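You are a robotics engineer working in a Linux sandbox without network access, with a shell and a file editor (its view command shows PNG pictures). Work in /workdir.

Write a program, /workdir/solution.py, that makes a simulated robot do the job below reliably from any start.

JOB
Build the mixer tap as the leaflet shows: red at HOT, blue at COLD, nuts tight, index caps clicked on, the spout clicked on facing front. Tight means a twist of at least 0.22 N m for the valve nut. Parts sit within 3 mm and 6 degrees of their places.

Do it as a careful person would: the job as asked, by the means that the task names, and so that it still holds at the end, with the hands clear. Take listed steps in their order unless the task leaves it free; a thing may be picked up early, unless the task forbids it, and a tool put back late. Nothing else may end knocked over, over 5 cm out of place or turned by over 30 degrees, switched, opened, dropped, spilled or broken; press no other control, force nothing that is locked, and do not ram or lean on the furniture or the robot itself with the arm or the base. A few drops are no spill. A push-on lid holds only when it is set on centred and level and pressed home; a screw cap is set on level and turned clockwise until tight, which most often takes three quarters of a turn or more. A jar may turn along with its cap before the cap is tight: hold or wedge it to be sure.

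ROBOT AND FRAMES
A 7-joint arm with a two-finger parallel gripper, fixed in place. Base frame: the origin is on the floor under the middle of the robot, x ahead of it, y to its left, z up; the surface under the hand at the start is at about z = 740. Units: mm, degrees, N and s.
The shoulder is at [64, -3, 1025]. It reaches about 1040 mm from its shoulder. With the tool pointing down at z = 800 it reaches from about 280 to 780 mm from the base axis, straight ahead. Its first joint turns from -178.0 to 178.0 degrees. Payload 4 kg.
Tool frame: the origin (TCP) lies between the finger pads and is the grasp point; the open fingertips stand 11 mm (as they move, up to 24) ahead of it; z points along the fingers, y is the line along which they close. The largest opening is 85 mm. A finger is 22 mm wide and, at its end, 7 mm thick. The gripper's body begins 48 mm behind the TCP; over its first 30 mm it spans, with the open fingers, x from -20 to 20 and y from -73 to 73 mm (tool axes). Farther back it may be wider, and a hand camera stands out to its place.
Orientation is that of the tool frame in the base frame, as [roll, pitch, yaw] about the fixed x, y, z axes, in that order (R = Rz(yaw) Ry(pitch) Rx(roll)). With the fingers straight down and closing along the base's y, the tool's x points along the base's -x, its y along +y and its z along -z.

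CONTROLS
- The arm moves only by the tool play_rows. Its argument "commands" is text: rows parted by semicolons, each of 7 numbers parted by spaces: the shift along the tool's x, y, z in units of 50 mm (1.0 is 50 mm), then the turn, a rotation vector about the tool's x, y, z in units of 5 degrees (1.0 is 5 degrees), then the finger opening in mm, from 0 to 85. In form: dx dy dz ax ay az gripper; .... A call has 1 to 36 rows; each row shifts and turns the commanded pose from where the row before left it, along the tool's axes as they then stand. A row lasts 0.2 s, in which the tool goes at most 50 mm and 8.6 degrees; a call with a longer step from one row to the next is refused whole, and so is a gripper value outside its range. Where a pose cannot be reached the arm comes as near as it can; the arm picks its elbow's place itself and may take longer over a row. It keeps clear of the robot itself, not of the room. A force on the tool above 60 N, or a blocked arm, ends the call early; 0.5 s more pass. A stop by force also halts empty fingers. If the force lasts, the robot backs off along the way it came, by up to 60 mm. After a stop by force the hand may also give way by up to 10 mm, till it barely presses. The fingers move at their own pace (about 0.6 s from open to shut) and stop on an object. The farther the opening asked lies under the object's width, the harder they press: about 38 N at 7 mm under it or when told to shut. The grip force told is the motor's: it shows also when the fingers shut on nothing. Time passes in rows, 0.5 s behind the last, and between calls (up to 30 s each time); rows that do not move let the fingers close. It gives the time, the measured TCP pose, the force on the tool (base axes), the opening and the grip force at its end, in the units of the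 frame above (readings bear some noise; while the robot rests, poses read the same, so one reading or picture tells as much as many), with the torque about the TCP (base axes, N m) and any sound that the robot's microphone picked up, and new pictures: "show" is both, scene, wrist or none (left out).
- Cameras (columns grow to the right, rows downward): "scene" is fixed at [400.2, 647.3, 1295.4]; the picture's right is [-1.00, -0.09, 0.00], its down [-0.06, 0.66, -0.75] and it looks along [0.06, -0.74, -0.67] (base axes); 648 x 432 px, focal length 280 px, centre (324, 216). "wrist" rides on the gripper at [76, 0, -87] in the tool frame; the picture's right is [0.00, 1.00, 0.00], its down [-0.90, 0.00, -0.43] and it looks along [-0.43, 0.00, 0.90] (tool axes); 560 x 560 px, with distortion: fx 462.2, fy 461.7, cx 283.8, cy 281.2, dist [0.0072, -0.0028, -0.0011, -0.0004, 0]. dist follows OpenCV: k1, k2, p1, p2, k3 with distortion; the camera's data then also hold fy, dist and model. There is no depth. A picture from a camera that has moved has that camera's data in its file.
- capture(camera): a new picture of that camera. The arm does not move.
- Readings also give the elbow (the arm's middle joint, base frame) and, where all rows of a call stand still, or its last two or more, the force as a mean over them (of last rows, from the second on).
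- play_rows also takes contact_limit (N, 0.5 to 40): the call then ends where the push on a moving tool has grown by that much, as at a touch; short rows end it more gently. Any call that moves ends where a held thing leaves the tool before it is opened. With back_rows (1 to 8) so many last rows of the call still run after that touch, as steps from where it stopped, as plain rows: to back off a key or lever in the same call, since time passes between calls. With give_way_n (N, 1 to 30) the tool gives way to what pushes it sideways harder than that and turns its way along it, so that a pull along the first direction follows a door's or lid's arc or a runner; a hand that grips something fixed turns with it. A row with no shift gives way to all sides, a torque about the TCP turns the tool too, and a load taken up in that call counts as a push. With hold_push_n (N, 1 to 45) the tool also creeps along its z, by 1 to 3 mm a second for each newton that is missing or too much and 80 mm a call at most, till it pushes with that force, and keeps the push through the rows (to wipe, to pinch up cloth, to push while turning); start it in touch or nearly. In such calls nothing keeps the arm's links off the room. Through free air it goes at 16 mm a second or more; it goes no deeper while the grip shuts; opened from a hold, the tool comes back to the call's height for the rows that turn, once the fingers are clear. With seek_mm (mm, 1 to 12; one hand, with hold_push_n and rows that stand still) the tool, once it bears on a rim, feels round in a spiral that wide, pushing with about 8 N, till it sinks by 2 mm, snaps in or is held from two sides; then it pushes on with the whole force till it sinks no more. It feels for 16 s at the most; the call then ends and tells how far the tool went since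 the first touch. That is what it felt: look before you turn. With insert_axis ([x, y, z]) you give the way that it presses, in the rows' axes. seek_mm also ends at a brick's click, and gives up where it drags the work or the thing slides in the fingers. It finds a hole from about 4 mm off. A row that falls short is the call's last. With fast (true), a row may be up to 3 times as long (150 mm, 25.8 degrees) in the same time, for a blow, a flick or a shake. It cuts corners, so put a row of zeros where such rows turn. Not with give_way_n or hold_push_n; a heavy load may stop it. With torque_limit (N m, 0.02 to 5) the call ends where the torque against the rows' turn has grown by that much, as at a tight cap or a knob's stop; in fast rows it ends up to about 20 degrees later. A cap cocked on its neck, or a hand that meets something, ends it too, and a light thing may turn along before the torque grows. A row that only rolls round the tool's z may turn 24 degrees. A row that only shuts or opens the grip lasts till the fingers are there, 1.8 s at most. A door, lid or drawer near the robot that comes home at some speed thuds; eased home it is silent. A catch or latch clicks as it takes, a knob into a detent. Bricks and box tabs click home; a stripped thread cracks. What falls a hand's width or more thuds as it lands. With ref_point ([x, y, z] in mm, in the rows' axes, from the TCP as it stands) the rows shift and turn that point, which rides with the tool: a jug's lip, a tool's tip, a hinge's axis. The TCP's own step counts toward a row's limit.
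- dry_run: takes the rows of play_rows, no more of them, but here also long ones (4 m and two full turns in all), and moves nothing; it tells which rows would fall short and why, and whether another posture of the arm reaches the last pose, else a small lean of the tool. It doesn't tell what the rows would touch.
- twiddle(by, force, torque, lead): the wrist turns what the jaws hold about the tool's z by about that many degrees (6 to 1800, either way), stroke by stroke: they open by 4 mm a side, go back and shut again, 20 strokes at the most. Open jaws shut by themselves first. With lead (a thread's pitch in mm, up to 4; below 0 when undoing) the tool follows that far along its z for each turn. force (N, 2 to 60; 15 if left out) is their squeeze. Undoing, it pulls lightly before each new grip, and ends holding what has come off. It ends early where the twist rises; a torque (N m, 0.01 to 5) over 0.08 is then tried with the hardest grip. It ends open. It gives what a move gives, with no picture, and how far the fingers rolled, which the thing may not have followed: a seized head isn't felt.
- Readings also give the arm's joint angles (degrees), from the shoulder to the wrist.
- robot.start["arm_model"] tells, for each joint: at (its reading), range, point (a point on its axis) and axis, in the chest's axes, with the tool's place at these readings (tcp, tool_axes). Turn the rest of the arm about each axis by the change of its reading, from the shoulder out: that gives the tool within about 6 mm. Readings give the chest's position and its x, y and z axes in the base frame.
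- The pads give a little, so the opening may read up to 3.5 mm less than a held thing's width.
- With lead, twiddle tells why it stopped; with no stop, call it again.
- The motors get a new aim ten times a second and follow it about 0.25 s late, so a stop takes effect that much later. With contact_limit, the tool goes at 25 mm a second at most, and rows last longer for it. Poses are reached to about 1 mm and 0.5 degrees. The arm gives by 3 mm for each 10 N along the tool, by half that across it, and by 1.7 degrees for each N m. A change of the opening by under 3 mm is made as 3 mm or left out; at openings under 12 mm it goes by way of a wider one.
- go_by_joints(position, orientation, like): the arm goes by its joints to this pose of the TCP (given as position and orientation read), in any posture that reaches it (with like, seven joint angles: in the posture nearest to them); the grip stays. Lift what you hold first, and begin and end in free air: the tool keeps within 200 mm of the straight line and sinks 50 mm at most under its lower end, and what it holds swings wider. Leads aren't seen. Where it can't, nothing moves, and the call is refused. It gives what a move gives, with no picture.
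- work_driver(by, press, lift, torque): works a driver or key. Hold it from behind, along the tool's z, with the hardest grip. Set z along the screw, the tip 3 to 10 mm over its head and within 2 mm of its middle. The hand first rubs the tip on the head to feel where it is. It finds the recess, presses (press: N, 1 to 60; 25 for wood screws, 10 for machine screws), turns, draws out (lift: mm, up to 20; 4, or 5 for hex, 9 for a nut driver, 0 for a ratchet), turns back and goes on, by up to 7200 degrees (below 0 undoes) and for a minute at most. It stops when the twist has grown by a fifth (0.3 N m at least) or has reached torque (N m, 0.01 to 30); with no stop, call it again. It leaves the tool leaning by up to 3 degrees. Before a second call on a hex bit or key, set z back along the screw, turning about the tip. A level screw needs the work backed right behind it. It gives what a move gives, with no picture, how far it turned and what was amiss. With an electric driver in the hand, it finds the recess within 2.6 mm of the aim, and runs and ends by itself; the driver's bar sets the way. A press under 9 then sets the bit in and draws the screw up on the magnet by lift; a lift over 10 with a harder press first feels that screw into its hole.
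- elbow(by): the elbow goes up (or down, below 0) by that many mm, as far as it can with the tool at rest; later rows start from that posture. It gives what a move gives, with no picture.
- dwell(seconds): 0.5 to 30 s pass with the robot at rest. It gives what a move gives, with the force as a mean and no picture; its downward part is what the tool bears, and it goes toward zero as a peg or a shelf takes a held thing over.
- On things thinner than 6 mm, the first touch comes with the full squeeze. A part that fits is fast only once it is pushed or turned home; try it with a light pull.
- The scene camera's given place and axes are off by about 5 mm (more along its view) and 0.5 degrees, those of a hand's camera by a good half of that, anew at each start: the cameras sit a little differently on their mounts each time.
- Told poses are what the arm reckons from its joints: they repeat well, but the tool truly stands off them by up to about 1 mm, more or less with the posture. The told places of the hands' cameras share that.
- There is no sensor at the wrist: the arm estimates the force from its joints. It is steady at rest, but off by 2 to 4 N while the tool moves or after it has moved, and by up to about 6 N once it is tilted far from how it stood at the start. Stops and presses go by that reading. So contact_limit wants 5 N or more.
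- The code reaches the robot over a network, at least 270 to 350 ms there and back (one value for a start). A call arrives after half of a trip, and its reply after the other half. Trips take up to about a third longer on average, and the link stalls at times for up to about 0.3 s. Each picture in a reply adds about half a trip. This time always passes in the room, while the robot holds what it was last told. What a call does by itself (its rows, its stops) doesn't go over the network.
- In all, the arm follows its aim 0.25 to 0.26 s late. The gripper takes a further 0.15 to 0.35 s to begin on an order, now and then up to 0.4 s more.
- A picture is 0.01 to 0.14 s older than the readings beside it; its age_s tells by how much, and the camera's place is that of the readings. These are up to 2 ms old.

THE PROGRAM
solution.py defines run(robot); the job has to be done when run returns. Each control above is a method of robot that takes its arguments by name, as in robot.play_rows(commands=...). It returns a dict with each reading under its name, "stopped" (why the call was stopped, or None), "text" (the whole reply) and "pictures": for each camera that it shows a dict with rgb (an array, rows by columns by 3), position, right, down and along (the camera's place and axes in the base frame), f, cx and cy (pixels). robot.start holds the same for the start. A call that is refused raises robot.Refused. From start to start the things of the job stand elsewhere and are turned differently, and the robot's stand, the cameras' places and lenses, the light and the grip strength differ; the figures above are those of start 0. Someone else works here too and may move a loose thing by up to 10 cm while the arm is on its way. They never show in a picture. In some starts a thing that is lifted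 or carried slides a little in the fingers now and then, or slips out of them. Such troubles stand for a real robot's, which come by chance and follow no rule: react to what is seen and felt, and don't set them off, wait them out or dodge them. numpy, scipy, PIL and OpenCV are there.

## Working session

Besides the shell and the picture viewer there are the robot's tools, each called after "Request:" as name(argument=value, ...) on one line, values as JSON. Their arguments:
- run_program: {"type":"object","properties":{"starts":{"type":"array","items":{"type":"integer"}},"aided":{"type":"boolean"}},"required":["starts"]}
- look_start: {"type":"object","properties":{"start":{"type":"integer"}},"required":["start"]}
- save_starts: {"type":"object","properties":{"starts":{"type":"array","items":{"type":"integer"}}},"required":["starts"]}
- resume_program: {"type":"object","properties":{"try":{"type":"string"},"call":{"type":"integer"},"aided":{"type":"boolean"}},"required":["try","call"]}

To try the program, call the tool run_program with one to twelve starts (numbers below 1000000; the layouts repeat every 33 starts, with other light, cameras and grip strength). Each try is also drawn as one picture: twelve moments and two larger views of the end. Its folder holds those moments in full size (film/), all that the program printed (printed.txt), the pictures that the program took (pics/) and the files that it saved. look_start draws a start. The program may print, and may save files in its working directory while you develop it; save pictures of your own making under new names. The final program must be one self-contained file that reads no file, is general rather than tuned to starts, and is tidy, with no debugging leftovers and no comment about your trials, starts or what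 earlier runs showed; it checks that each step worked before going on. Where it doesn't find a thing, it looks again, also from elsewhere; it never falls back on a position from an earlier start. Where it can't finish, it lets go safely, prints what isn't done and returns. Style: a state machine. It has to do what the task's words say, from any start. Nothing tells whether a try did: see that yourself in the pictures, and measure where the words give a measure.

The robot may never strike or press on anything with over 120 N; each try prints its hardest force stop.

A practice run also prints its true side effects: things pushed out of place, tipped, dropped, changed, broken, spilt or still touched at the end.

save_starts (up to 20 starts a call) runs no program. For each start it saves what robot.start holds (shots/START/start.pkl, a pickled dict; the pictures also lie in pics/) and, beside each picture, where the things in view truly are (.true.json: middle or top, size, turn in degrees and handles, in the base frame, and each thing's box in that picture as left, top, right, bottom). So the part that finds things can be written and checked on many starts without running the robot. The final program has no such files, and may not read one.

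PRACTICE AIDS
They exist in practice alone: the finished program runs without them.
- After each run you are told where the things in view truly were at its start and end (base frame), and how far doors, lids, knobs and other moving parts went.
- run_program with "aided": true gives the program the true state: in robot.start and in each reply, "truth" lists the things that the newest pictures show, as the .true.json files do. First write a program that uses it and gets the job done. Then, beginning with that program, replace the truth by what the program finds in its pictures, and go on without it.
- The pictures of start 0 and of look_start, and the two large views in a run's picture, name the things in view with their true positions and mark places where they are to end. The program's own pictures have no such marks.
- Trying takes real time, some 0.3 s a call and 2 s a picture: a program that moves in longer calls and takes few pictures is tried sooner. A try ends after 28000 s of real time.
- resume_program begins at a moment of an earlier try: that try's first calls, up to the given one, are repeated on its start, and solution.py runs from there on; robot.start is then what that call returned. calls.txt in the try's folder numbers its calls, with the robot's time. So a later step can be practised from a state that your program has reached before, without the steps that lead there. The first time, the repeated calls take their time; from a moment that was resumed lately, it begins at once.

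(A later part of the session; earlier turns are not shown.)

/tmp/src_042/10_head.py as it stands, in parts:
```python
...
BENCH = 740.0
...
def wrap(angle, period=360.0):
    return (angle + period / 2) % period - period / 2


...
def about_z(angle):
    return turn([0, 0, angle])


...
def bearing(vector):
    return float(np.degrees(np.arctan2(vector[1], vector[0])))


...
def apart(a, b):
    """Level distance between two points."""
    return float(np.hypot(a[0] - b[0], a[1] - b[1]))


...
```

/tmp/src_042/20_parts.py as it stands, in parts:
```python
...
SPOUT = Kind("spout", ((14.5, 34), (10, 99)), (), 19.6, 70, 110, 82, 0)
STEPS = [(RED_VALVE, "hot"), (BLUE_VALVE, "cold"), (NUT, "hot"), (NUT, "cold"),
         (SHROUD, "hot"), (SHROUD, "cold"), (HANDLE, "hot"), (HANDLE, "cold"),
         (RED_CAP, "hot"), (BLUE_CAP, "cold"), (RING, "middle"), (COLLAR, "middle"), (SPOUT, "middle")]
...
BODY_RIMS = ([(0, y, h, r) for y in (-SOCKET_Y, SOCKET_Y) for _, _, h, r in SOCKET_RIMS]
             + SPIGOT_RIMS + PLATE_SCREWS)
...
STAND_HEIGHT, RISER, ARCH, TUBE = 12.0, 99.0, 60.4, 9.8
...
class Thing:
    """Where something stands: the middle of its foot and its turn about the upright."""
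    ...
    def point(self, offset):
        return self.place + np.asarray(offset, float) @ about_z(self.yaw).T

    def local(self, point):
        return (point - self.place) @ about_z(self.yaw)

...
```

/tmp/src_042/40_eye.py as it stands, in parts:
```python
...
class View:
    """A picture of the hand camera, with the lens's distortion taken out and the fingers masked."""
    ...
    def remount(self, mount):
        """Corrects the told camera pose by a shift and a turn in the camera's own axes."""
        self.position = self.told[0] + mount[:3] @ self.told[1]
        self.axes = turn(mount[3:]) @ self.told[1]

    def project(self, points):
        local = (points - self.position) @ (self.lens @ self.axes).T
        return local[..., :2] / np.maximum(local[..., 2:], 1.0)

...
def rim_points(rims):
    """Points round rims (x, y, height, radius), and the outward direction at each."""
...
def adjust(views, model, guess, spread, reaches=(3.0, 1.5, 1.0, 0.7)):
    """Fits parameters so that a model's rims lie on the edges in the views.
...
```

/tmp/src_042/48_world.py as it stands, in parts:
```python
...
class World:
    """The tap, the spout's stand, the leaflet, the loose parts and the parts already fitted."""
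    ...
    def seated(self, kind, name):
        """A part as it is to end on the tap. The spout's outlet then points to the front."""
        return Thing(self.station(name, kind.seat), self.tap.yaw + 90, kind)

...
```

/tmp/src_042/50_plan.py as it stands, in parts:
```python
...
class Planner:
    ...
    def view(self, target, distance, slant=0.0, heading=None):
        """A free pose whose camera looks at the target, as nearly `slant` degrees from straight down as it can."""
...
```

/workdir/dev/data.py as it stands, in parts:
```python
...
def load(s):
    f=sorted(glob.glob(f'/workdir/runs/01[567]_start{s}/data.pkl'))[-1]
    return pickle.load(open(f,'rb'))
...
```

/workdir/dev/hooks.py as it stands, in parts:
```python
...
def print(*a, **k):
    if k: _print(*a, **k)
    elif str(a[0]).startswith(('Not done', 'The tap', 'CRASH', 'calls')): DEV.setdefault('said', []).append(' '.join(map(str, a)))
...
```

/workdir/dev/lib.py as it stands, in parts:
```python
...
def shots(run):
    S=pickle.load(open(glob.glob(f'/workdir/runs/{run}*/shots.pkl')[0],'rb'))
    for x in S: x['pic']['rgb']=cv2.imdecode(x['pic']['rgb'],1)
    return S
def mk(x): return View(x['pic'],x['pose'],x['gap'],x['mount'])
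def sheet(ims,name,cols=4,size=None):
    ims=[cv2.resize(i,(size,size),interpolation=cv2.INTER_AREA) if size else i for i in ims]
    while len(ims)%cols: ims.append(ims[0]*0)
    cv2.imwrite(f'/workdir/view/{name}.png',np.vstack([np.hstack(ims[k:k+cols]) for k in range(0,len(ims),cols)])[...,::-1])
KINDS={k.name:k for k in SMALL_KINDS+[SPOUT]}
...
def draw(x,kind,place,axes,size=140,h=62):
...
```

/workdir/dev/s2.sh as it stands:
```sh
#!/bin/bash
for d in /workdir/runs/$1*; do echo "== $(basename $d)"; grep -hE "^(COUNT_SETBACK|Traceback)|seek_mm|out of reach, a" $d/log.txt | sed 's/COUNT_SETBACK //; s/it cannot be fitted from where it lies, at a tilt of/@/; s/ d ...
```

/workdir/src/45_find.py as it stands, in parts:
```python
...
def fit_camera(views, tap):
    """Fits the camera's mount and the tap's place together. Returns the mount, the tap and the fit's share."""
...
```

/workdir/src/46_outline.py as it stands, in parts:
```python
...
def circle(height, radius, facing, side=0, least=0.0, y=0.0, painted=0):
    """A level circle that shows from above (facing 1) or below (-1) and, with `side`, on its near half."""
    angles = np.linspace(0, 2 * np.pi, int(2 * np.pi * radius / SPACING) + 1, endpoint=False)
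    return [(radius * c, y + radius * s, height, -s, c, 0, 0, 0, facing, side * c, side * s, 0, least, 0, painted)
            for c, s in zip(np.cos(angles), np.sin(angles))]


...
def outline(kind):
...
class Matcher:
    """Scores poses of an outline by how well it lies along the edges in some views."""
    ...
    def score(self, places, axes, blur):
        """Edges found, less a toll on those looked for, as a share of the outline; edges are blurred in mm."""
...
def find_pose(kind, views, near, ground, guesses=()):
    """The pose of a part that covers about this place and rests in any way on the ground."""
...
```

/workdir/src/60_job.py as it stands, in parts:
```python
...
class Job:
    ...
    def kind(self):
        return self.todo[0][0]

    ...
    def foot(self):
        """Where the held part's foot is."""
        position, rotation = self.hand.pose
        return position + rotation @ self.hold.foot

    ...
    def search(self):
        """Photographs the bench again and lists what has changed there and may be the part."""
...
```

```bash
cd /workdir; dev/s2.sh 043 | paste - - | cut -c1-1100
```

```text
== 043_start177	 shroud hot DROP | shroud hot @ 180 | shroud hot @ 93 | blue cap cold DROP | blue cap cold @ 84 | blue cap cold it is nowhere to be seen | blue cap cold @ 180 | blue cap cold the fingers cannot get at it | blue cap cold @ 180 | blue cap cold the fingers cannot get at it | blue cap cold @ 180 | blue cap cold the fingers cannot get at it | blue cap cold @ 180 | blue cap cold the fingers cannot get at it | blue cap cold @ 180 | blue cap cold the fingers cannot get at it | blue cap cold @ 180 | blue cap cold the fingers cannot get at it | blue cap cold @ 180 | blue cap cold the fingers cannot get at it | blue cap cold @ 180 | blue cap cold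 the fingers cannot get at it | blue cap cold @ 180 | blue cap cold the fingers cannot get at it |
== 043_start218	 red valve hot DROP | red valve hot @ 86 | red valve hot it is nowhere to be seen | nut cold DROP | nut cold @ 30 | shroud hot DROP | shroud hot @ 180 | shroud hot it is nowhere to be seen |21 shroud cold it is nowhere to be seen |
== 043_start300	 nut hot the fingers closed to 0 mm, not on it | handle hot DROP |21 handle cold it is nowhere to be seen |
== 043_start301	 blue valve cold SLIP | blue valve cold DROP | blue valve cold @ 98 | blue valve cold @ 96 | blue valve cold @ 95 | handle hot DROP | red cap hot DROP | red cap hot @ 88 | ring DROP | ring @ 89 | ring SLIP | spout collar SLIP | spout DROP | spout @ 92 |
== 043_start302	 blue valve cold DROP | blue valve cold @ 91 | blue valve cold @ 90 | red cap hot DROP | red cap hot @ 86 | red cap hot SLIP | red cap hot it does not click | red cap hot @ 172 | red cap hot @ 81 | spout DROP | spout @ 92 | spout SLIP | spout @ 92 |
== 043_start303	 shroud cold DROP | shroud cold @ 180 | shroud cold @ 96 | shroud cold @ 180 | shroud cold @ 96 | blue cap cold DROP | spout DROP | spout @ 91 | spout @ 92 |
```

```bash
cd /workdir; awk '/^INJECT valve shroud/{c=1} c' runs/043_start218/log.txt | grep -E "TRUE valve shroud|suspects \[\(|fallen|^GRASP|COUNT|INJECT|hold lean" | cut -c1-210 | head -26; echo; awk '/^INJECT cross/{c=1} c' runs/043_start300/log.txt | grep -E "TRUE cross|suspects \[\(|fallen|^GRASP|COUNT|INJECT|hold lean" | cut -c1-210 | head -22; echo;  awk '/^INJECT blue index/{c=1} c' runs/043_start177/log.txt | grep -E "TRUE blue i|suspects \[\(|fallen|^GRASP|^DRAG|COUNT|INJECT|hold lean" | cut -c1-210 | head -18
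```

```text
INJECT valve shroud [527.0, 122.1, 829.6]
      TRUE valve shroud [449.0, 209.0, 753.0] yaw -2.0 tilt 180 [740.0, 766.0]
COUNT_SETBACK valve shroud hot it was let go
   suspects [([448.3, 209.3, 752.5], 180, 0.21), ([702.2, 397.2, 753.0], 0, 0.0), ([449.4, 212.7, 753.0], 0, 0.0)]
COUNT_SETBACK valve shroud hot it cannot be fitted from where it lies, at a tilt of 180 degrees
   fallen [447.4, 208.8, 753.7] axis [0.0, -0.0, -1.0] S 0.15
   hold lean 135 [-9.1, 0.0, 5.9] [90]
   suspects [([469.0, 230.7, 763.7], 90, 0.0)]
      TRUE valve shroud [469.0, 233.0, 765.0] yaw -15.0 tilt 90 [730.0, 800.0]
COUNT_SETBACK valve shroud hot it is nowhere to be seen
   suspects [([455.1, 246.1, 765.1], 87, 0.01), ([701.6, 396.4, 753.0], 0, 0.0)]
   suspects [([701.6, 396.4, 753.0], 0, 0.0)]
GRASP valve shroud hot part [702.4, 396.1, 740.0] yaw 0 lean 8 head 32
      TRUE valve shroud [701.0, 398.0, 798.0] yaw 34.0 tilt 0 [785.0, 811.0]
      TRUE valve shroud [598.0, 262.0, 888.0] yaw 35.0 tilt 0 [875.0, 901.0]
      TRUE valve shroud [599.0, 261.0, 813.0] yaw 35.0 tilt 0 [800.0, 826.0]
COUNT_SETBACK valve shroud cold it is nowhere to be seen
COUNT_SETBACK valve shroud cold it is nowhere to be seen
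   suspects [([479.4, 239.3, 765.2], 86, 0.01)]
COUNT_SETBACK valve shroud cold it is nowhere to be seen
   suspects [([479.1, 239.5, 764.8], 86, 0.02)]
COUNT_SETBACK valve shroud cold it is nowhere to be seen
   suspects [([479.3, 239.3, 765.0], 85, 0.02)]
COUNT_SETBACK valve shroud cold it is nowhere to be seen
   suspects [([473.0, 229.7, 765.4], 94, 0.03)]
COUNT_SETBACK valve shroud cold it is nowhere to be seen

INJECT cross handle [522.5, 111.0, 840.4]
      TRUE cross handle [557.0, 102.0, 762.0] yaw 161.0 tilt 0 [752.0, 773.0]
COUNT_SETBACK cross handle hot it was let go
   suspects [([558.4, 101.5, 763.1], 11, 0.08), ([629.4, -272.7, 750.5], 0, 0.0)]
   suspects [([629.4, -272.7, 750.5], 0, 0.0)]
GRASP cross handle hot part [629.1, -273.7, 740.0] yaw -21 lean 0 head 294
      TRUE cross handle [630.0, -274.0, 795.0] yaw 69.0 tilt 0 [785.0, 806.0]
      TRUE cross handle [601.0, 111.0, 884.0] yaw -180.0 tilt 0 [873.0, 894.0]
INJECT twist -4.5
      TRUE cross handle [600.0, 110.0, 836.0] yaw 175.0 tilt 0 [826.0, 847.0]
   suspects [([557.3, 100.3, 763.2], 14, 0.06)]
COUNT_SETBACK cross handle cold it is nowhere to be seen
   suspects [([558.2, 101.0, 763.1], 12, 0.08)]
COUNT_SETBACK cross handle cold it is nowhere to be seen
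   suspects [([558.1, 101.2, 763.2], 11, 0.08)]
COUNT_SETBACK cross handle cold it is nowhere to be seen
   suspects [([557.0, 103.8, 763.4], 6, 0.07)]
COUNT_SETBACK cross handle cold it is nowhere to be seen
   suspects [([558.5, 101.1, 762.9], 11, 0.08)]
COUNT_SETBACK cross handle cold it is nowhere to be seen
   suspects [([558.3, 101.2, 763.0], 11, 0.09)]
COUNT_SETBACK cross handle cold it is nowhere to be seen

INJECT blue index cap [480.2, -144.1, 872.4]
COUNT_SETBACK blue index cap cold it was let go
      TRUE blue index cap [628.0, -71.0, 749.0] yaw 10.0 tilt 90 [739.0, 760.0]
   suspects [([628.2, -72.4, 749.8], 88, 0.1)]
COUNT_SETBACK blue index cap cold it cannot be fitted from where it lies, at a tilt of 84 degrees
   fallen [628.2, -71.5, 749.7] axis [-0.18, 0.98, 0.11] S 0.08
DRAG blue index cap cold
   suspects [([628.2, -151.5, 749.7], 84, 0.08)]
      TRUE blue index cap [637.0, -55.0, 747.0] yaw -47.0 tilt 180 [740.0, 755.0]
COUNT_SETBACK blue index cap cold it is nowhere to be seen
   suspects [([637.1, -55.1, 747.9], 180, 0.15)]
COUNT_SETBACK blue index cap cold it cannot be fitted from where it lies, at a tilt of 180 degrees
   fallen [637.5, -55.0, 747.0] axis [0.0, 0.0, -1.0] S 0.20
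DRAG blue index cap cold
COUNT_SETBACK blue index cap cold the fingers cannot get at it
   suspects [([638.0, -55.6, 751.1], 168, 0.15)]
COUNT_SETBACK blue index cap cold it cannot be fitted from where it lies, at a tilt of 180 degrees
   fallen [637.5, -55.1, 747.2] axis [0.0, -0.0, -1.0] S 0.20
```

```bash
cd /workdir; export OMP_NUM_THREADS=1 OPENBLAS_NUM_THREADS=1; cat > dev/excases.py <<'E'
import re,os
def examine_cases(pattern):
    """Every close look of the runs that match, with the truth where there is one."""
    out=[]
    for log in sorted(glob.glob(f'/workdir/runs/{pattern}/log.txt')):
        T=open(log).read()
        if 'suspects [(' not in T or not os.path.exists(log.replace('log.txt','shots.pkl')): continue
        run=log.split('/')[-2]; S=pickle.load(open(log.replace('log.txt','shots.pkl'),'rb')); L=T.split('\n')
        m=re.search(r"\('spout', (\[.*?\]),",T); ms=re.search(r'GRASP spout middle part (\[.*?\]) yaw (\S+)',T)
        for i,l in enumerate(L):
            if not l.startswith('EXAMINE') or 'suspects [(' not in L[i+1]: continue
            sus=eval(L[i+1].split('suspects')[1]); ids=[]; name=' '.join(l.split()[1:-1]); nxt=''
            for k in L[i+2:]:
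                if k[:1].isupper() and not k.startswith('REF'): nxt=k; break
                c=re.search(r'capture (\d+)',k)
                if c: ids.append(int(c.group(1)))
            if not ids: continue
            t=[t for k in ids for t in (S[k]['truth'] or []) if t['name'].endswith(name)]
            t=min(t,key=lambda t:apart(t['centre'],sus[0][0]),default=None)
            if t and apart(t['centre'],sus[0][0])>(120 if name=='spout' else 35): t=None
            out.append(dict(run=run,kind=name,line=i,shots=[S[k] for k in ids],truth=t,aided=S[ids[0]]['truth'] is not None,sus=sus[0],stand=eval(m.group(1)) if m else None,tap=S[ids[0]]['tap'],step=S[ids[0]]['step'],next=nxt))
    return out
def ex_world(c):
    w=World(); w.tap=Thing(*c['tap']); p=np.array([*c['stand'],BENCH+STAND_HEIGHT])
    w.stand=Thing(p,w.tap.yaw+(0 if abs(w.tap.local(p)[1]+126)<20 else 180),SPOUT)
    w.fitted=[w.seated(k,st) for k,st in STEPS[:c['step']]]; w.loose=[w.stand] if c['kind']!='spout' else []
    return w
def ex_shots(c):
    for x in c['shots']:
        if x['pic']['rgb'].ndim!=3: x=dict(x,pic=dict(x['pic'],rgb=cv2.imdecode(x['pic']['rgb'],1)))
        yield x
E
cat > dev/t40.py <<'E'
exec(open('/workdir/dev/lib.py').read()); exec(open('/workdir/dev/excases.py').read())
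C=examine_cases('03[0-9]*')+examine_cases('04*')
keep=[];
for c in C:
    key=(c['run'],c['kind'],c['truth'] and tuple(c['truth']['centre']) or tuple(np.round(np.array(c['sus'][0])/20)))
    if sum(k==key for k,_ in keep)<2: keep.append((key,c))
C=[c for _,c in keep]; pickle.dump(C,open('/workdir/dev/excases.pkl','wb')); print(len(C))
import collections
print(collections.Counter((c['kind'],'pos' if c['truth'] else 'neg' if c['aided'] else '?') for c in C))
print([(c['run'][:3],round(Thing(*c['tap']).local(np.array([*c['stand'],0]))[0]),round(Thing(*c['tap']).local(np.array([*c['stand'],0]))[1])) for c in C[::25]])
for i,c in enumerate(C):
    if c['run'] in ('043_start218','043_start300','042_start262'): print(i,c['run'],c['kind'],len(c['shots']),c['sus'],c['truth'] and (c['truth']['centre'],c['truth']['tilt']),c['next'][:40])
E
python dev/t40.py
```

```text
449
Counter({('spout', 'pos'): 86, ('cross handle', 'pos'): 58, ('valve nut', 'pos'): 53, ('blue valve', 'pos'): 43, ('valve shroud', 'pos'): 41, ('blue index cap', 'pos'): 41, ('spout collar', 'pos'): 24, ('red index cap', 'pos'): 22, ('valve shroud', '?'): 18, ('red valve', 'pos'): 15, ('bearing ring', 'pos'): 14, ('valve nut', '?'): 10, ('cross handle', '?'): 6, ('red index cap', '?'): 5, ('bearing ring', '?'): 4, ('red valve', '?'): 3, ('blue index cap', 'neg'): 2, ('valve shroud', 'neg'): 1, ('valve nut', 'neg'): 1, ('spout collar', '?'): 1, ('blue valve', '?'): 1})
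[('030', 128, -126), ('030', 126, -129), ('030', 129, -128), ('031', 125, -126), ('031', 124, -121), ('032', 124, -123), ('032', 123, -121), ('032', 122, -124), ('033', 122, -123), ('033', 126, -122), ('033', 122, -124), ('037', 123, -122), ('037', 125, -123), ('038', 123, -123), ('039', 124, -127), ('041', 127, -124), ('043', 122, -123), ('043', 123, -121)]
391 042_start262 valve shroud 3 ([656.4, -376.4, 765.6], 102, 0.04) None EXAMINE valve shroud cold
392 042_start262 valve shroud 3 ([656.4, -376.5, 765.8], 102, 0.04) None EXAMINE valve shroud cold
393 042_start262 valve shroud 4 ([470.4, -288.9, 753.2], 0, 0.0) None COUNT_SETBACK valve shroud cold it canno
394 042_start262 valve shroud 4 ([470.4, -288.9, 765.1], 90, 0.0) None COUNT_SETBACK valve shroud cold it canno
403 043_start218 red valve 4 ([478.3, 90.4, 750.7], 89, 0.21) ([475.0, 69.0, 751.0], 90) COUNT_SETBACK red valve hot it cannot be
404 043_start218 red valve 4 ([468.8, 150.7, 748.8], 0, 0.0) ([469.0, 154.0, 771.0], 0) EXAMINE red valve hot
405 043_start218 red valve 4 ([468.2, 155.8, 750.2], 0, 0.13) ([469.0, 154.0, 771.0], 0) EXAMINE red valve hot
406 043_start218 valve nut 4 ([647.5, 26.7, 756.8], 30, 0.11) ([649.0, 26.0, 756.0], 28) COUNT_SETBACK valve nut cold it cannot b
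407 043_start218 valve nut 4 ([588.5, -49.5, 746.8], 0, 0.0) ([591.0, -47.0, 748.0], 0) CHOOSE valve nut cold
408 043_start218 valve shroud 4 ([448.3, 209.3, 752.5], 180, 0.21) ([449.0, 209.0, 753.0], 180) COUNT_SETBACK valve shroud hot it cannot
409 043_start218 valve shroud 4 ([469.0, 230.7, 763.7], 90, 0.0) ([469.0, 233.0, 765.0], 90) EXAMINE valve shroud hot
410 043_start218 valve shroud 4 ([455.1, 246.1, 765.1], 87, 0.01) ([469.0, 233.0, 765.0], 90) EXAMINE valve shroud hot
411 043_start218 valve shroud 3 ([701.6, 396.4, 753.0], 0, 0.0) ([702.0, 397.0, 753.0], 0) CHOOSE valve shroud hot
412 043_start300 valve nut 4 ([522.5, -229.9, 747.3], 0, 0.24) ([523.0, -231.0, 748.0], 0) CHOOSE valve nut hot
413 043_start300 cross handle 4 ([558.4, 101.5, 763.1], 11, 0.08) ([557.0, 102.0, 762.0], 0) EXAMINE cross handle hot
414 043_start300 cross handle 4 ([629.4, -272.7, 750.5], 0, 0.0) ([629.0, -274.0, 750.0], 0) CHOOSE cross handle hot
415 043_start300 cross handle 4 ([557.3, 100.3, 763.2], 14, 0.06) ([557.0, 102.0, 762.0], 0) EXAMINE cross handle cold
```

```bash
cd /workdir; export OMP_NUM_THREADS=1 OPENBLAS_NUM_THREADS=1; cat > dev/t41.py <<'E'
exec(open('/workdir/dev/lib.py').read()); exec(open('/workdir/dev/excases.py').read())
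C=pickle.load(open('/workdir/dev/excases.pkl','rb')); ims=[]
for i in map(int,sys.argv[1:]):
    c=C[i]; xs=list(ex_shots(c)); V=[mk(x) for x in xs]; w=ex_world(c); kind=KINDS[c['kind']]
    p=find_pose(kind,V,np.array(c['sus'][0]),w.ground)
    per=[Matcher(outline(kind),[v],kind.colour).score(p.foot[None],p.axes[None],0.3)[0] for v in V]
    print(i,c['kind'],'S %.3f tilt %.0f'%(p.score,p.tilt),(p.foot+p.axes[:,2]*kind.height/2).round(1),c['truth'] and (c['truth']['centre'],c['truth']['tilt'],c['truth']['yaw']),np.round(per,2))
    row=[draw(x,kind,p.foot,p.axes,250,75) for x in xs]; ims+=row+[row[0]*0]*(4-len(row))
sheet(ims,'a',4)
E
python dev/t41.py 409 394 413 404
```

```text
409 valve shroud S 0.010 tilt 88 [477.3 236.1 764.8] ([469.0, 233.0, 765.0], 90, -15.0) [ 0.03  0.01 -0.01  0.01]
394 valve shroud S 0.052 tilt 97 [ 469.  -291.   765.5] None [ 0.04 -0.01  0.05  0.13]
413 cross handle S 0.011 tilt 2 [556.8 102.2 764.5] ([557.0, 102.0, 762.0], 0, 161.0) [ 0.03 -0.02  0.02  0.12]
404 red valve S 0.038 tilt 0 [467.9 155.3 771.4] ([469.0, 154.0, 771.0], 0, 35.0) [ 0.1  -0.   -0.02  0.07]
```

View /workdir/view/a.png

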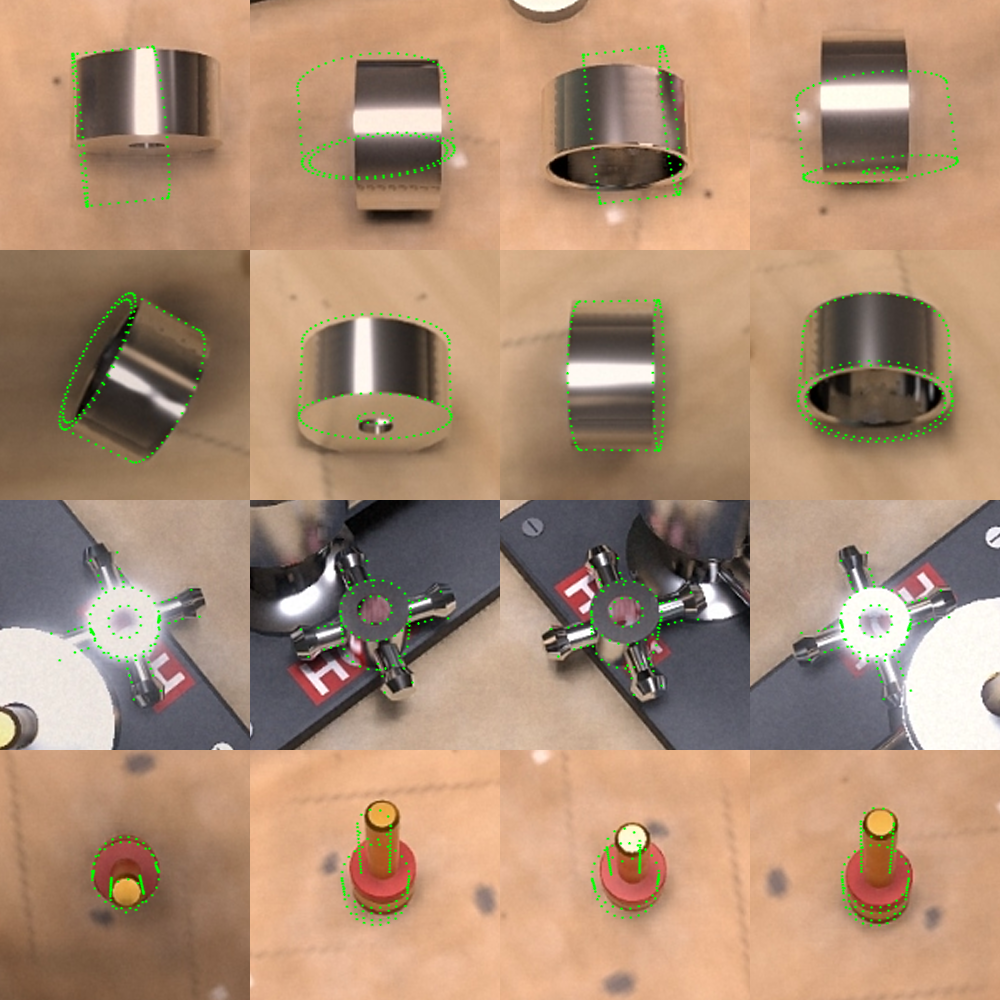

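```bash
cd /workdir; export OMP_NUM_THREADS=1 OPENBLAS_NUM_THREADS=1; grep -h "^   tap" runs/043_start218/log.txt runs/039_start218/log.txt runs/042_start284/log.txt runs/043_start300/log.txt runs/043_start301/log.txt| cut -c1-75; cat > dev/t42.py <<'E'
exec(open('/workdir/dev/lib.py').read()); exec(open('/workdir/dev/excases.py').read())
C=pickle.load(open('/workdir/dev/excases.pkl','rb')); R=[]
for i,c in enumerate(C):
    t=c['truth']; kind=KINDS[c['kind']]
    if not t or t['tilt']>0 or kind is SPOUT or c['run']<'035': continue
    foot=np.array([*t['centre'][:2],t['foot_top_z'][0]]); axes=about_z(t['yaw']); s=''
    for x in ex_shots(c):
        v=mk(x); M=Matcher(outline(kind),[v],kind.colour)
        g=np.array([(a,b) for a in np.arange(-6,6.1,.5) for b in np.arange(-6,6.1,.5)])
        sc=M.score(foot+g@v.axes[:2],np.tile(axes,(len(g),1,1)),0.3); k=sc.argmax()
        head=wrap(bearing(x['pose'][1][:,1])+90-bearing(x['pose'][0][:2]-[64,-3])); 
        s+='  h%4.0f (%4.1f,%4.1f) %.2f'%(head,*g[k],sc[k]); R.append((c['run'],head,*g[k],sc[k]))
    if c['run'][:3]=='043' or np.abs([r[2:4] for r in R[-len(c['shots']):]]).max()>2.5: print(i,c['run'],c['kind'][-6:],s)
E=np.array([r[1:] for r in R]); print(len(E),np.percentile(np.hypot(E[:,1],E[:,2]),[50,75,90,97]))
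E
python dev/t42.py
```

```text
   tap [596.6, 173.2, 740.0] -0.16 [0.0, 0.0, 0.0, 0.0, 0.0, 0.0] [('spout'
   tap [598.9, 170.5, 738.8] -0.1 [-0.1, -4.6, 5.3, 0.2, -0.2, 0.1] [('red 
   tap [598.9, 170.5, 738.8] -0.1 [-0.1, -4.6, 5.3, 0.2, -0.2, 0.1] [('red 
   tap [596.3, 173.5, 740.0] 0.01 [0.0, 0.0, 0.0, 0.0, 0.0, 0.0] [('spout',
   tap [598.8, 170.4, 739.0] -0.03 [-0.4, -4.5, 5.2, 0.2, -0.3, 0.1] [('red
   tap [600.9, 171.7, 740.0] -0.32 [0.0, 0.0, 0.0, 0.0, 0.0, 0.0] [('spout'
   tap [600.9, 169.3, 739.5] -0.05 [0.1, 0.4, -1.0, 0.1, -0.2, -0.0] [('red
   tap [600.3, 19.4, 740.0] -0.26 [0.0, 0.0, 0.0, 0.0, 0.0, 0.0] [('spout',
   tap [599.6, 20.1, 739.1] -0.05 [-2.1, 2.3, -0.4, -0.2, -0.2, -0.3] [('bl
   tap [597.6, 73.3, 740.0] 0.67 [0.0, 0.0, 0.0, 0.0, 0.0, 0.0] [('spout', 
   tap [599.9, 69.0, 739.6] -0.0 [2.3, -1.8, -1.4, 0.0, -0.2, -0.2] [('red 
398 043_start177 shroud   h-144 (-0.5, 0.5) 0.16  h -59 (-0.5, 0.0) 0.23  h  46 ( 0.0, 0.5) 0.23  h 134 (-0.5, 0.5) 0.24
404 043_start218  valve   h-142 ( 2.0, 0.0) 0.12  h -60 ( 2.0,-2.0) 0.17  h  45 ( 1.0,-3.0) 0.11  h 137 ( 1.5,-2.0) 0.17
405 043_start218  valve   h-142 ( 1.5, 0.0) 0.11  h -60 ( 2.0,-2.0) 0.18  h  45 ( 1.0,-3.0) 0.10  h 137 ( 2.0,-2.0) 0.16
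407 043_start218 ve nut   h-143 ( 1.0,-1.5) 0.22  h -59 ( 3.0,-1.5) 0.23  h  49 ( 3.0, 0.5) 0.24  h 134 ( 0.5,-1.5) 0.26
411 043_start218 shroud   h -56 ( 3.0,-1.5) 0.22  h  45 ( 2.0,-1.0) 0.22  h  -0 ( 0.5, 0.0) 0.17
412 043_start300 ve nut   h-143 ( 0.5,-0.5) 0.26  h -59 ( 0.0, 0.0) 0.26  h  47 (-2.0,-0.5) 0.24  h 134 (-0.5,-1.0) 0.23
413 043_start300 handle   h-144 ( 0.5, 1.0) 0.03  h -60 (-1.0,-1.0) 0.00  h  47 (-0.5,-1.5) 0.05  h 134 ( 0.0, 0.0) 0.13
414 043_start300 handle   h-140 ( 0.5,-0.5) 0.12  h -57 (-0.5, 0.0) 0.16  h  46 (-1.5,-1.0) 0.08  h 130 ( 0.0,-1.0) 0.14
415 043_start300 handle   h-119 (-1.0, 0.0) 0.11  h -60 (-1.0,-1.0) 0.00  h  47 (-1.0,-1.0) 0.05  h 110 ( 0.0, 0.0) 0.07
416 043_start301  valve   h -56 ( 0.0,-1.5) 0.20  h  44 ( 1.0, 0.0) 0.20  h   0 ( 1.5,-1.0) 0.10
420 043_start301  valve   h-144 (-1.0,-0.5) 0.13  h -59 (-0.5,-0.5) 0.20  h  47 ( 0.5, 0.5) 0.19  h 135 ( 0.0, 0.5) 0.09
421 043_start301 handle   h-141 (-1.0,-0.5) 0.13  h -58 ( 0.5,-0.5) 0.12  h  43 ( 3.0, 1.5) 0.00  h 134 (-1.5, 3.5) -0.03
422 043_start301 handle   h -56 ( 0.0, 0.0) 0.07  h  45 ( 0.5, 1.0) 0.09  h  -0 ( 1.0, 0.0) 0.15
423 043_start301 handle   h-141 (-1.0,-1.0) 0.14  h -58 ( 1.0,-0.5) 0.16  h  43 ( 3.0, 1.5) 0.00  h 134 (-1.5, 3.5) -0.02
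425 043_start301 ex cap   h-143 (-0.5,-1.0) 0.25  h -60 ( 1.0, 0.5) 0.52  h  46 ( 0.0, 1.5) 0.54  h 134 (-1.0, 0.5) 0.36
427 043_start301 g ring   h-142 ( 0.0,-1.0) 0.39  h -59 ( 0.5, 0.5) 0.36  h  47 (-1.0, 0.5) 0.34  h 132 (-0.5, 0.0) 0.40
428 043_start301 collar   h-142 (-0.5, 0.0) 0.22  h -60 ( 0.0, 0.0) 0.24  h  46 ( 0.5, 0.5) 0.24  h 137 ( 0.0, 0.5) 0.19
432 043_start302  valve   h-143 ( 0.0,-1.0) 0.14  h -60 ( 1.0,-1.0) 0.20  h  47 (-1.0,-0.5) 0.19  h 136 ( 0.0,-0.5) 0.13
434 043_start302 ex cap   h-145 ( 0.5,-1.5) 0.36  h -60 ( 1.5, 0.5) 0.52  h  46 (-1.5, 1.0) 0.50  h 135 (-1.0,-1.0) 0.44
437 043_start302 ex cap   h-144 ( 0.5,-1.5) 0.34  h -60 ( 1.0, 0.5) 0.53  h  46 (-1.5, 1.0) 0.50  h 135 (-0.5,-1.0) 0.43
444 043_start303 shroud   h-143 ( 1.0, 0.5) 0.25  h -58 ( 0.0, 0.5) 0.24  h  48 ( 0.0,-0.5) 0.22  h 136 ( 1.0,-1.0) 0.19
445 043_start303 handle   h -54 (-0.5, 0.5) 0.09  h  45 ( 0.0,-1.0) 0.10  h   1 (-1.0, 0.0) 0.11
446 043_start303 ex cap   h-142 ( 1.0, 0.5) 0.37  h -57 ( 0.5, 1.0) 0.51  h  48 ( 0.0,-0.5) 0.51  h 133 ( 1.0,-0.5) 0.37
205 [1.11803399 1.58113883 2.         3.16227766]
```

```bash
cd /workdir; export OMP_NUM_THREADS=1 OPENBLAS_NUM_THREADS=1; cat > dev/t43.py <<'E'
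exec(open('/workdir/dev/lib.py').read())
run=sys.argv[1]
S=pickle.load(open(glob.glob(f'/workdir/runs/{run}*/shots.pkl')[0],'rb'))
def V(x,m):
    p=dict(x['pic']); p['rgb']=cv2.imdecode(p['rgb'],1); return View(p,x['pose'],x['gap'],m)
cal=[x for x in S if x['state']=='calibrate']; sv=[x for x in S if x['state']=='survey']
print({k:v for k,v in cal[0]['pic'].items() if k not in('rgb','position','right','down','along')})
views=[V(x,np.zeros(6)) for x in cal+sv[1:3]]; tap0=Thing(*cal[0]['tap'])
m,tap,share=fit_camera(views,tap0); print(m.round(2),tap.place.round(1),round(tap.yaw,2),share)
ims=[]
for v,x in zip(views,cal+sv[1:3]):
    v.remount(m); P,O=rim_points(BODY_RIMS); P=tap.point(P); O=O@about_z(tap.yaw).T
    g=np.array([(a,b) for a in np.arange(-6,6.1,.5) for b in np.arange(-6,6.1,.5)])
    T=[q for xx,y,h,r in BODY_RIMS for q in [(p[0]+xx,*p[1:]) for p in circle(h,r,1,y=y)]]
    M=Matcher(T,[v]); sc=M.score(tap.place+g@v.axes[:2],np.tile(about_z(tap.yaw),(len(g),1,1)),0.3)
    print(g[sc.argmax()],round(sc.max(),2),round(sc[len(g)//2],2))
    im=cv2.imdecode(x['pic']['rgb'],1)
    for q in v.project(P): cv2.circle(im,tuple(np.round(q*16).astype(int).tolist()),8,(0,255,0),-1,cv2.LINE_AA,4)
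    ims.append(im)
sheet(ims[:4],'a',2)
E
python dev/t43.py 043_start218
```

```text
{'f': 462.2, 'cx': 283.8, 'cy': 281.2, 'fy': 461.7, 'dist': array([ 0.0072, -0.0028, -0.0011, -0.0004,  0.    ]), 'model': 'radial', 'age_s': 0.032}
[-0.11 -4.58  5.29  0.17 -0.22  0.11] [598.9 170.5 738.8] -0.1 0.6253756284713745
[ 3.  -2.5] 0.38 -0.02
[0. 0.] 0.47 0.47
[ 0.  -0.5] 0.37 0.36
[0. 0.] 0.29 0.29
[0. 0.] 0.27 0.27
[0. 0.] 0.17 0.17
[0. 0.] 0.23 0.23
[0. 0.] 0.46 0.46
```

```bash
cd /workdir; export OMP_NUM_THREADS=1 OPENBLAS_NUM_THREADS=1; cat > dev/calcases.py <<'E'
import os
def cal_cases():
    f='/workdir/dev/calcases.pkl'
    if os.path.exists(f): return pickle.load(open(f,'rb'))
    out={}
    for d in sorted(glob.glob('/workdir/runs/0[34]*')):
        if not os.path.exists(d+'/shots.pkl') or d[-30:].split('/')[-1][:3]<'032': continue
        S=pickle.load(open(d+'/shots.pkl','rb')); cal=[x for x in S if x['state']=='calibrate'][:6]; sv=[x for x in S if x['state']=='survey']
        if len(cal)>=4: out[d.split('start')[-1]]=dict(run=d.split('/')[-1],xs=cal+sv[1:3],tap=cal[0]['tap'])
    out=list(out.values()); pickle.dump(out,open(f,'wb')); return out
def cal_views(c):
    return [View(dict(x['pic'],rgb=cv2.imdecode(x['pic']['rgb'],1)),x['pose'],x['gap'],np.zeros(6)) for x in c['xs']]
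BODY_T=[(p[0]+xx,*p[1:]) for xx,y,h,r in BODY_RIMS for p in circle(h,r,1,y=y)]
GRID=np.array([(a,b) for a in np.arange(-6,6.1,.5) for b in np.arange(-6,6.1,.5)])
def residuals(views,m,tap):
    out=[]
    for v in views:
        v.remount(m); sc=Matcher(BODY_T,[v]).score(tap.place+GRID@v.axes[:2],np.tile(about_z(tap.yaw),(len(GRID),1,1)),0.3)
        out.append((*GRID[sc.argmax()],sc.max(),sc[len(GRID)//2]))
    return np.array(out)
E
cat > dev/t44.py <<'E'
exec(open('/workdir/dev/lib.py').read()); exec(open('/workdir/dev/calcases.py').read())
C=cal_cases(); n=0; Ms=[]; Es=[]
for c in C[int(sys.argv[1])::2]:
    views=cal_views(c); m,tap,share=fit_camera(views,Thing(*c['tap'])); r=residuals(views,m,tap); n+=1; Ms.append(m)
    e=wrap(tap.place-[0,20,740],50); e[0]=wrap(tap.place[0]-(0 if tap.place[1]>-400 else 20),50); e[1]=wrap(tap.place[1]-(20 if tap.place[1]>-400 else 0),50); Es.append([*e,share])
    if np.hypot(r[:,0],r[:,1]).max()>1.2: print(c['run'],m.round(1),e.round(1),'share %.2f'%share,r[:,:2].tolist())
print(n,'mount sd',np.std(Ms,0).round(2),'tap err mean',np.mean(Es,0).round(2),'sd',np.std(Es,0).round(2),'min share',np.min(Es,0)[3].round(2))
E
python dev/t44.py 999 2>/dev/null | head -0; python dev/t44.py 0 > /tmp/a0 & python dev/t44.py 1 > /tmp/a1; wait; cat /tmp/a0 /tmp/a1 | cut -c1-220
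```

```text
043_start218 [-0.1 -4.6  5.3  0.2 -0.2  0.1] [-1.1  0.5 -1.2] share 0.63 [[3.0, -2.5], [0.0, 0.0], [0.0, -0.5], [0.0, 0.0], [0.0, 0.0], [0.0, 0.0], [0.0, 0.0], [0.0, 0.0]]
38 mount sd [2.   2.04 3.32 0.18 0.19 0.18] tap err mean [-0.02 -0.09 -0.08  0.69] sd [0.64 0.76 0.46 0.02] min share 0.62
38 mount sd [1.55 1.43 3.7  0.2  0.18 0.22] tap err mean [-0.15 -0.23 -0.05  0.69] sd [0.67 0.73 0.37 0.02] min share 0.62
```

```bash
cd /workdir; export OMP_NUM_THREADS=1 OPENBLAS_NUM_THREADS=1; cat > dev/t45.py <<'E'
exec(open('/workdir/dev/lib.py').read()); exec(open('/workdir/dev/calcases.py').read())
C=cal_cases(); points, outward = rim_points(BODY_RIMS)
def model(x, view):
    view.remount(x[4:]); rotation = about_z(x[3]); return points @ rotation.T + x[:3], outward @ rotation.T
SP=[3, 3, 1, 1, 3, 3, 3, 0.3, 0.3, 0.3]; RE=(7, 6, 5, 4, 3, 2, 1.5, 1, 0.7)
def A(views,g): return adjust(views,model,g,SP,RE)
def B(views,g): return adjust(views,model,g,SP,(10,9,8)+RE)
def Cc(views,g):
    x,s=A(views,g); return A(views,x)
def D(views,g): return max((A(views,np.r_[g[:4],g[4:7]+d,g[7:]]) for d in [(0,0,0),(0,0,7),(0,0,-7)]),key=lambda f:f[1])
def E_(views,g):
    x,s=A(views,g)
    return max([(x,s)]+[A(views,np.r_[x[:4],x[4:7]+d,x[7:]]) for d in np.r_[4*np.eye(3),-4*np.eye(3)]],key=lambda f:f[1])
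def F(views,g):
    x,s=A(views,g); return max((x,s),adjust(views,model,x,SP,(10,9,8)+RE),key=lambda f:f[1])
Ms=dict(A=A,B=B,C=Cc,D=D,F=F)
if sys.argv[1]=='218':
    c=[c for c in C if '218' in c['run']][0]; views=cal_views(c)
    for k,f in dict(Ms,E=E_).items():
        x,s=f(views,np.r_[c['tap'][0],c['tap'][1],np.zeros(6)]); print(k,x.round(1),round(s,3))
else:
    rng=np.random.default_rng(int(sys.argv[1])); bad={k:0 for k in Ms}; n=0
    for c in C[int(sys.argv[1])::2][:30]:
        views=cal_views(c); x0,s0=D(views,np.r_[c['tap'][0],c['tap'][1],np.zeros(6)])
        g=x0+rng.normal(0,1,10)*[2.5,2.5,.5,.4,3,3,6,.3,.3,.3]; n+=1
        for k,f in Ms.items():
            x,s=f(views,g); bad[k]+=np.abs(x-x0)[[0,1,4,5,6]].max()>1.5
    print(n,bad)
E
python dev/t45.py 218; python dev/t45.py 0 > /tmp/a0 & python dev/t45.py 1 > /tmp/a1; wait; cat /tmp/a0 /tmp/a1
```

```text
A [ 5.989e+02  1.705e+02  7.388e+02 -1.000e-01 -1.000e-01 -4.600e+00
  5.300e+00  2.000e-01 -2.000e-01  1.000e-01] 0.625
B [ 5.989e+02  1.705e+02  7.388e+02 -1.000e-01 -1.000e-01 -4.600e+00
  5.300e+00  2.000e-01 -2.000e-01  1.000e-01] 0.624
C [ 5.989e+02  1.705e+02  7.388e+02 -1.000e-01 -1.000e-01 -4.600e+00
  5.300e+00  2.000e-01 -2.000e-01  1.000e-01] 0.627
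D [ 5.989e+02  1.705e+02  7.388e+02 -1.000e-01 -1.000e-01 -4.600e+00
  5.300e+00  2.000e-01 -2.000e-01  1.000e-01] 0.626
F [ 5.989e+02  1.705e+02  7.388e+02 -1.000e-01 -1.000e-01 -4.600e+00
  5.300e+00  2.000e-01 -2.000e-01  1.000e-01] 0.625
E [ 5.989e+02  1.705e+02  7.388e+02 -1.000e-01 -1.000e-01 -4.600e+00
  5.300e+00  2.000e-01 -2.000e-01  1.000e-01] 0.627
30 {'A': np.int64(0), 'B': np.int64(0), 'C': np.int64(0), 'D': np.int64(0), 'F': np.int64(0)}
30 {'A': np.int64(1), 'B': np.int64(0), 'C': np.int64(0), 'D': np.int64(0), 'F': np.int64(0)}
```

```bash
cd /workdir; ls; wc -l src/*.py; cat dev/build.sh; free -m
```

```text
__pycache__
dev
pics
runs
shots
solution.py
src
start0
view
    82 src/10_head.py
   131 src/20_parts.py
   225 src/30_arm.py
   197 src/40_eye.py
   134 src/45_find.py
   277 src/46_outline.py
    97 src/48_world.py
   355 src/50_plan.py
   581 src/60_job.py
  2079 total
#!/bin/bash
cd /workdir
case "$1" in final) cat src/[1-6]*.py > solution.py;; inject) cat src/[1-6]*.py dev/hooks.py dev/inject.py > solution.py;; *) cat src/[1-6]*.py dev/hooks.py > solution.py;; esac
python -m py_compile solution.py; wc -l solution.py
               total        used        free      shared  buff/cache   available
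Mem:            3984         403        3166          13         683        3581
Swap:              0           0           0
```

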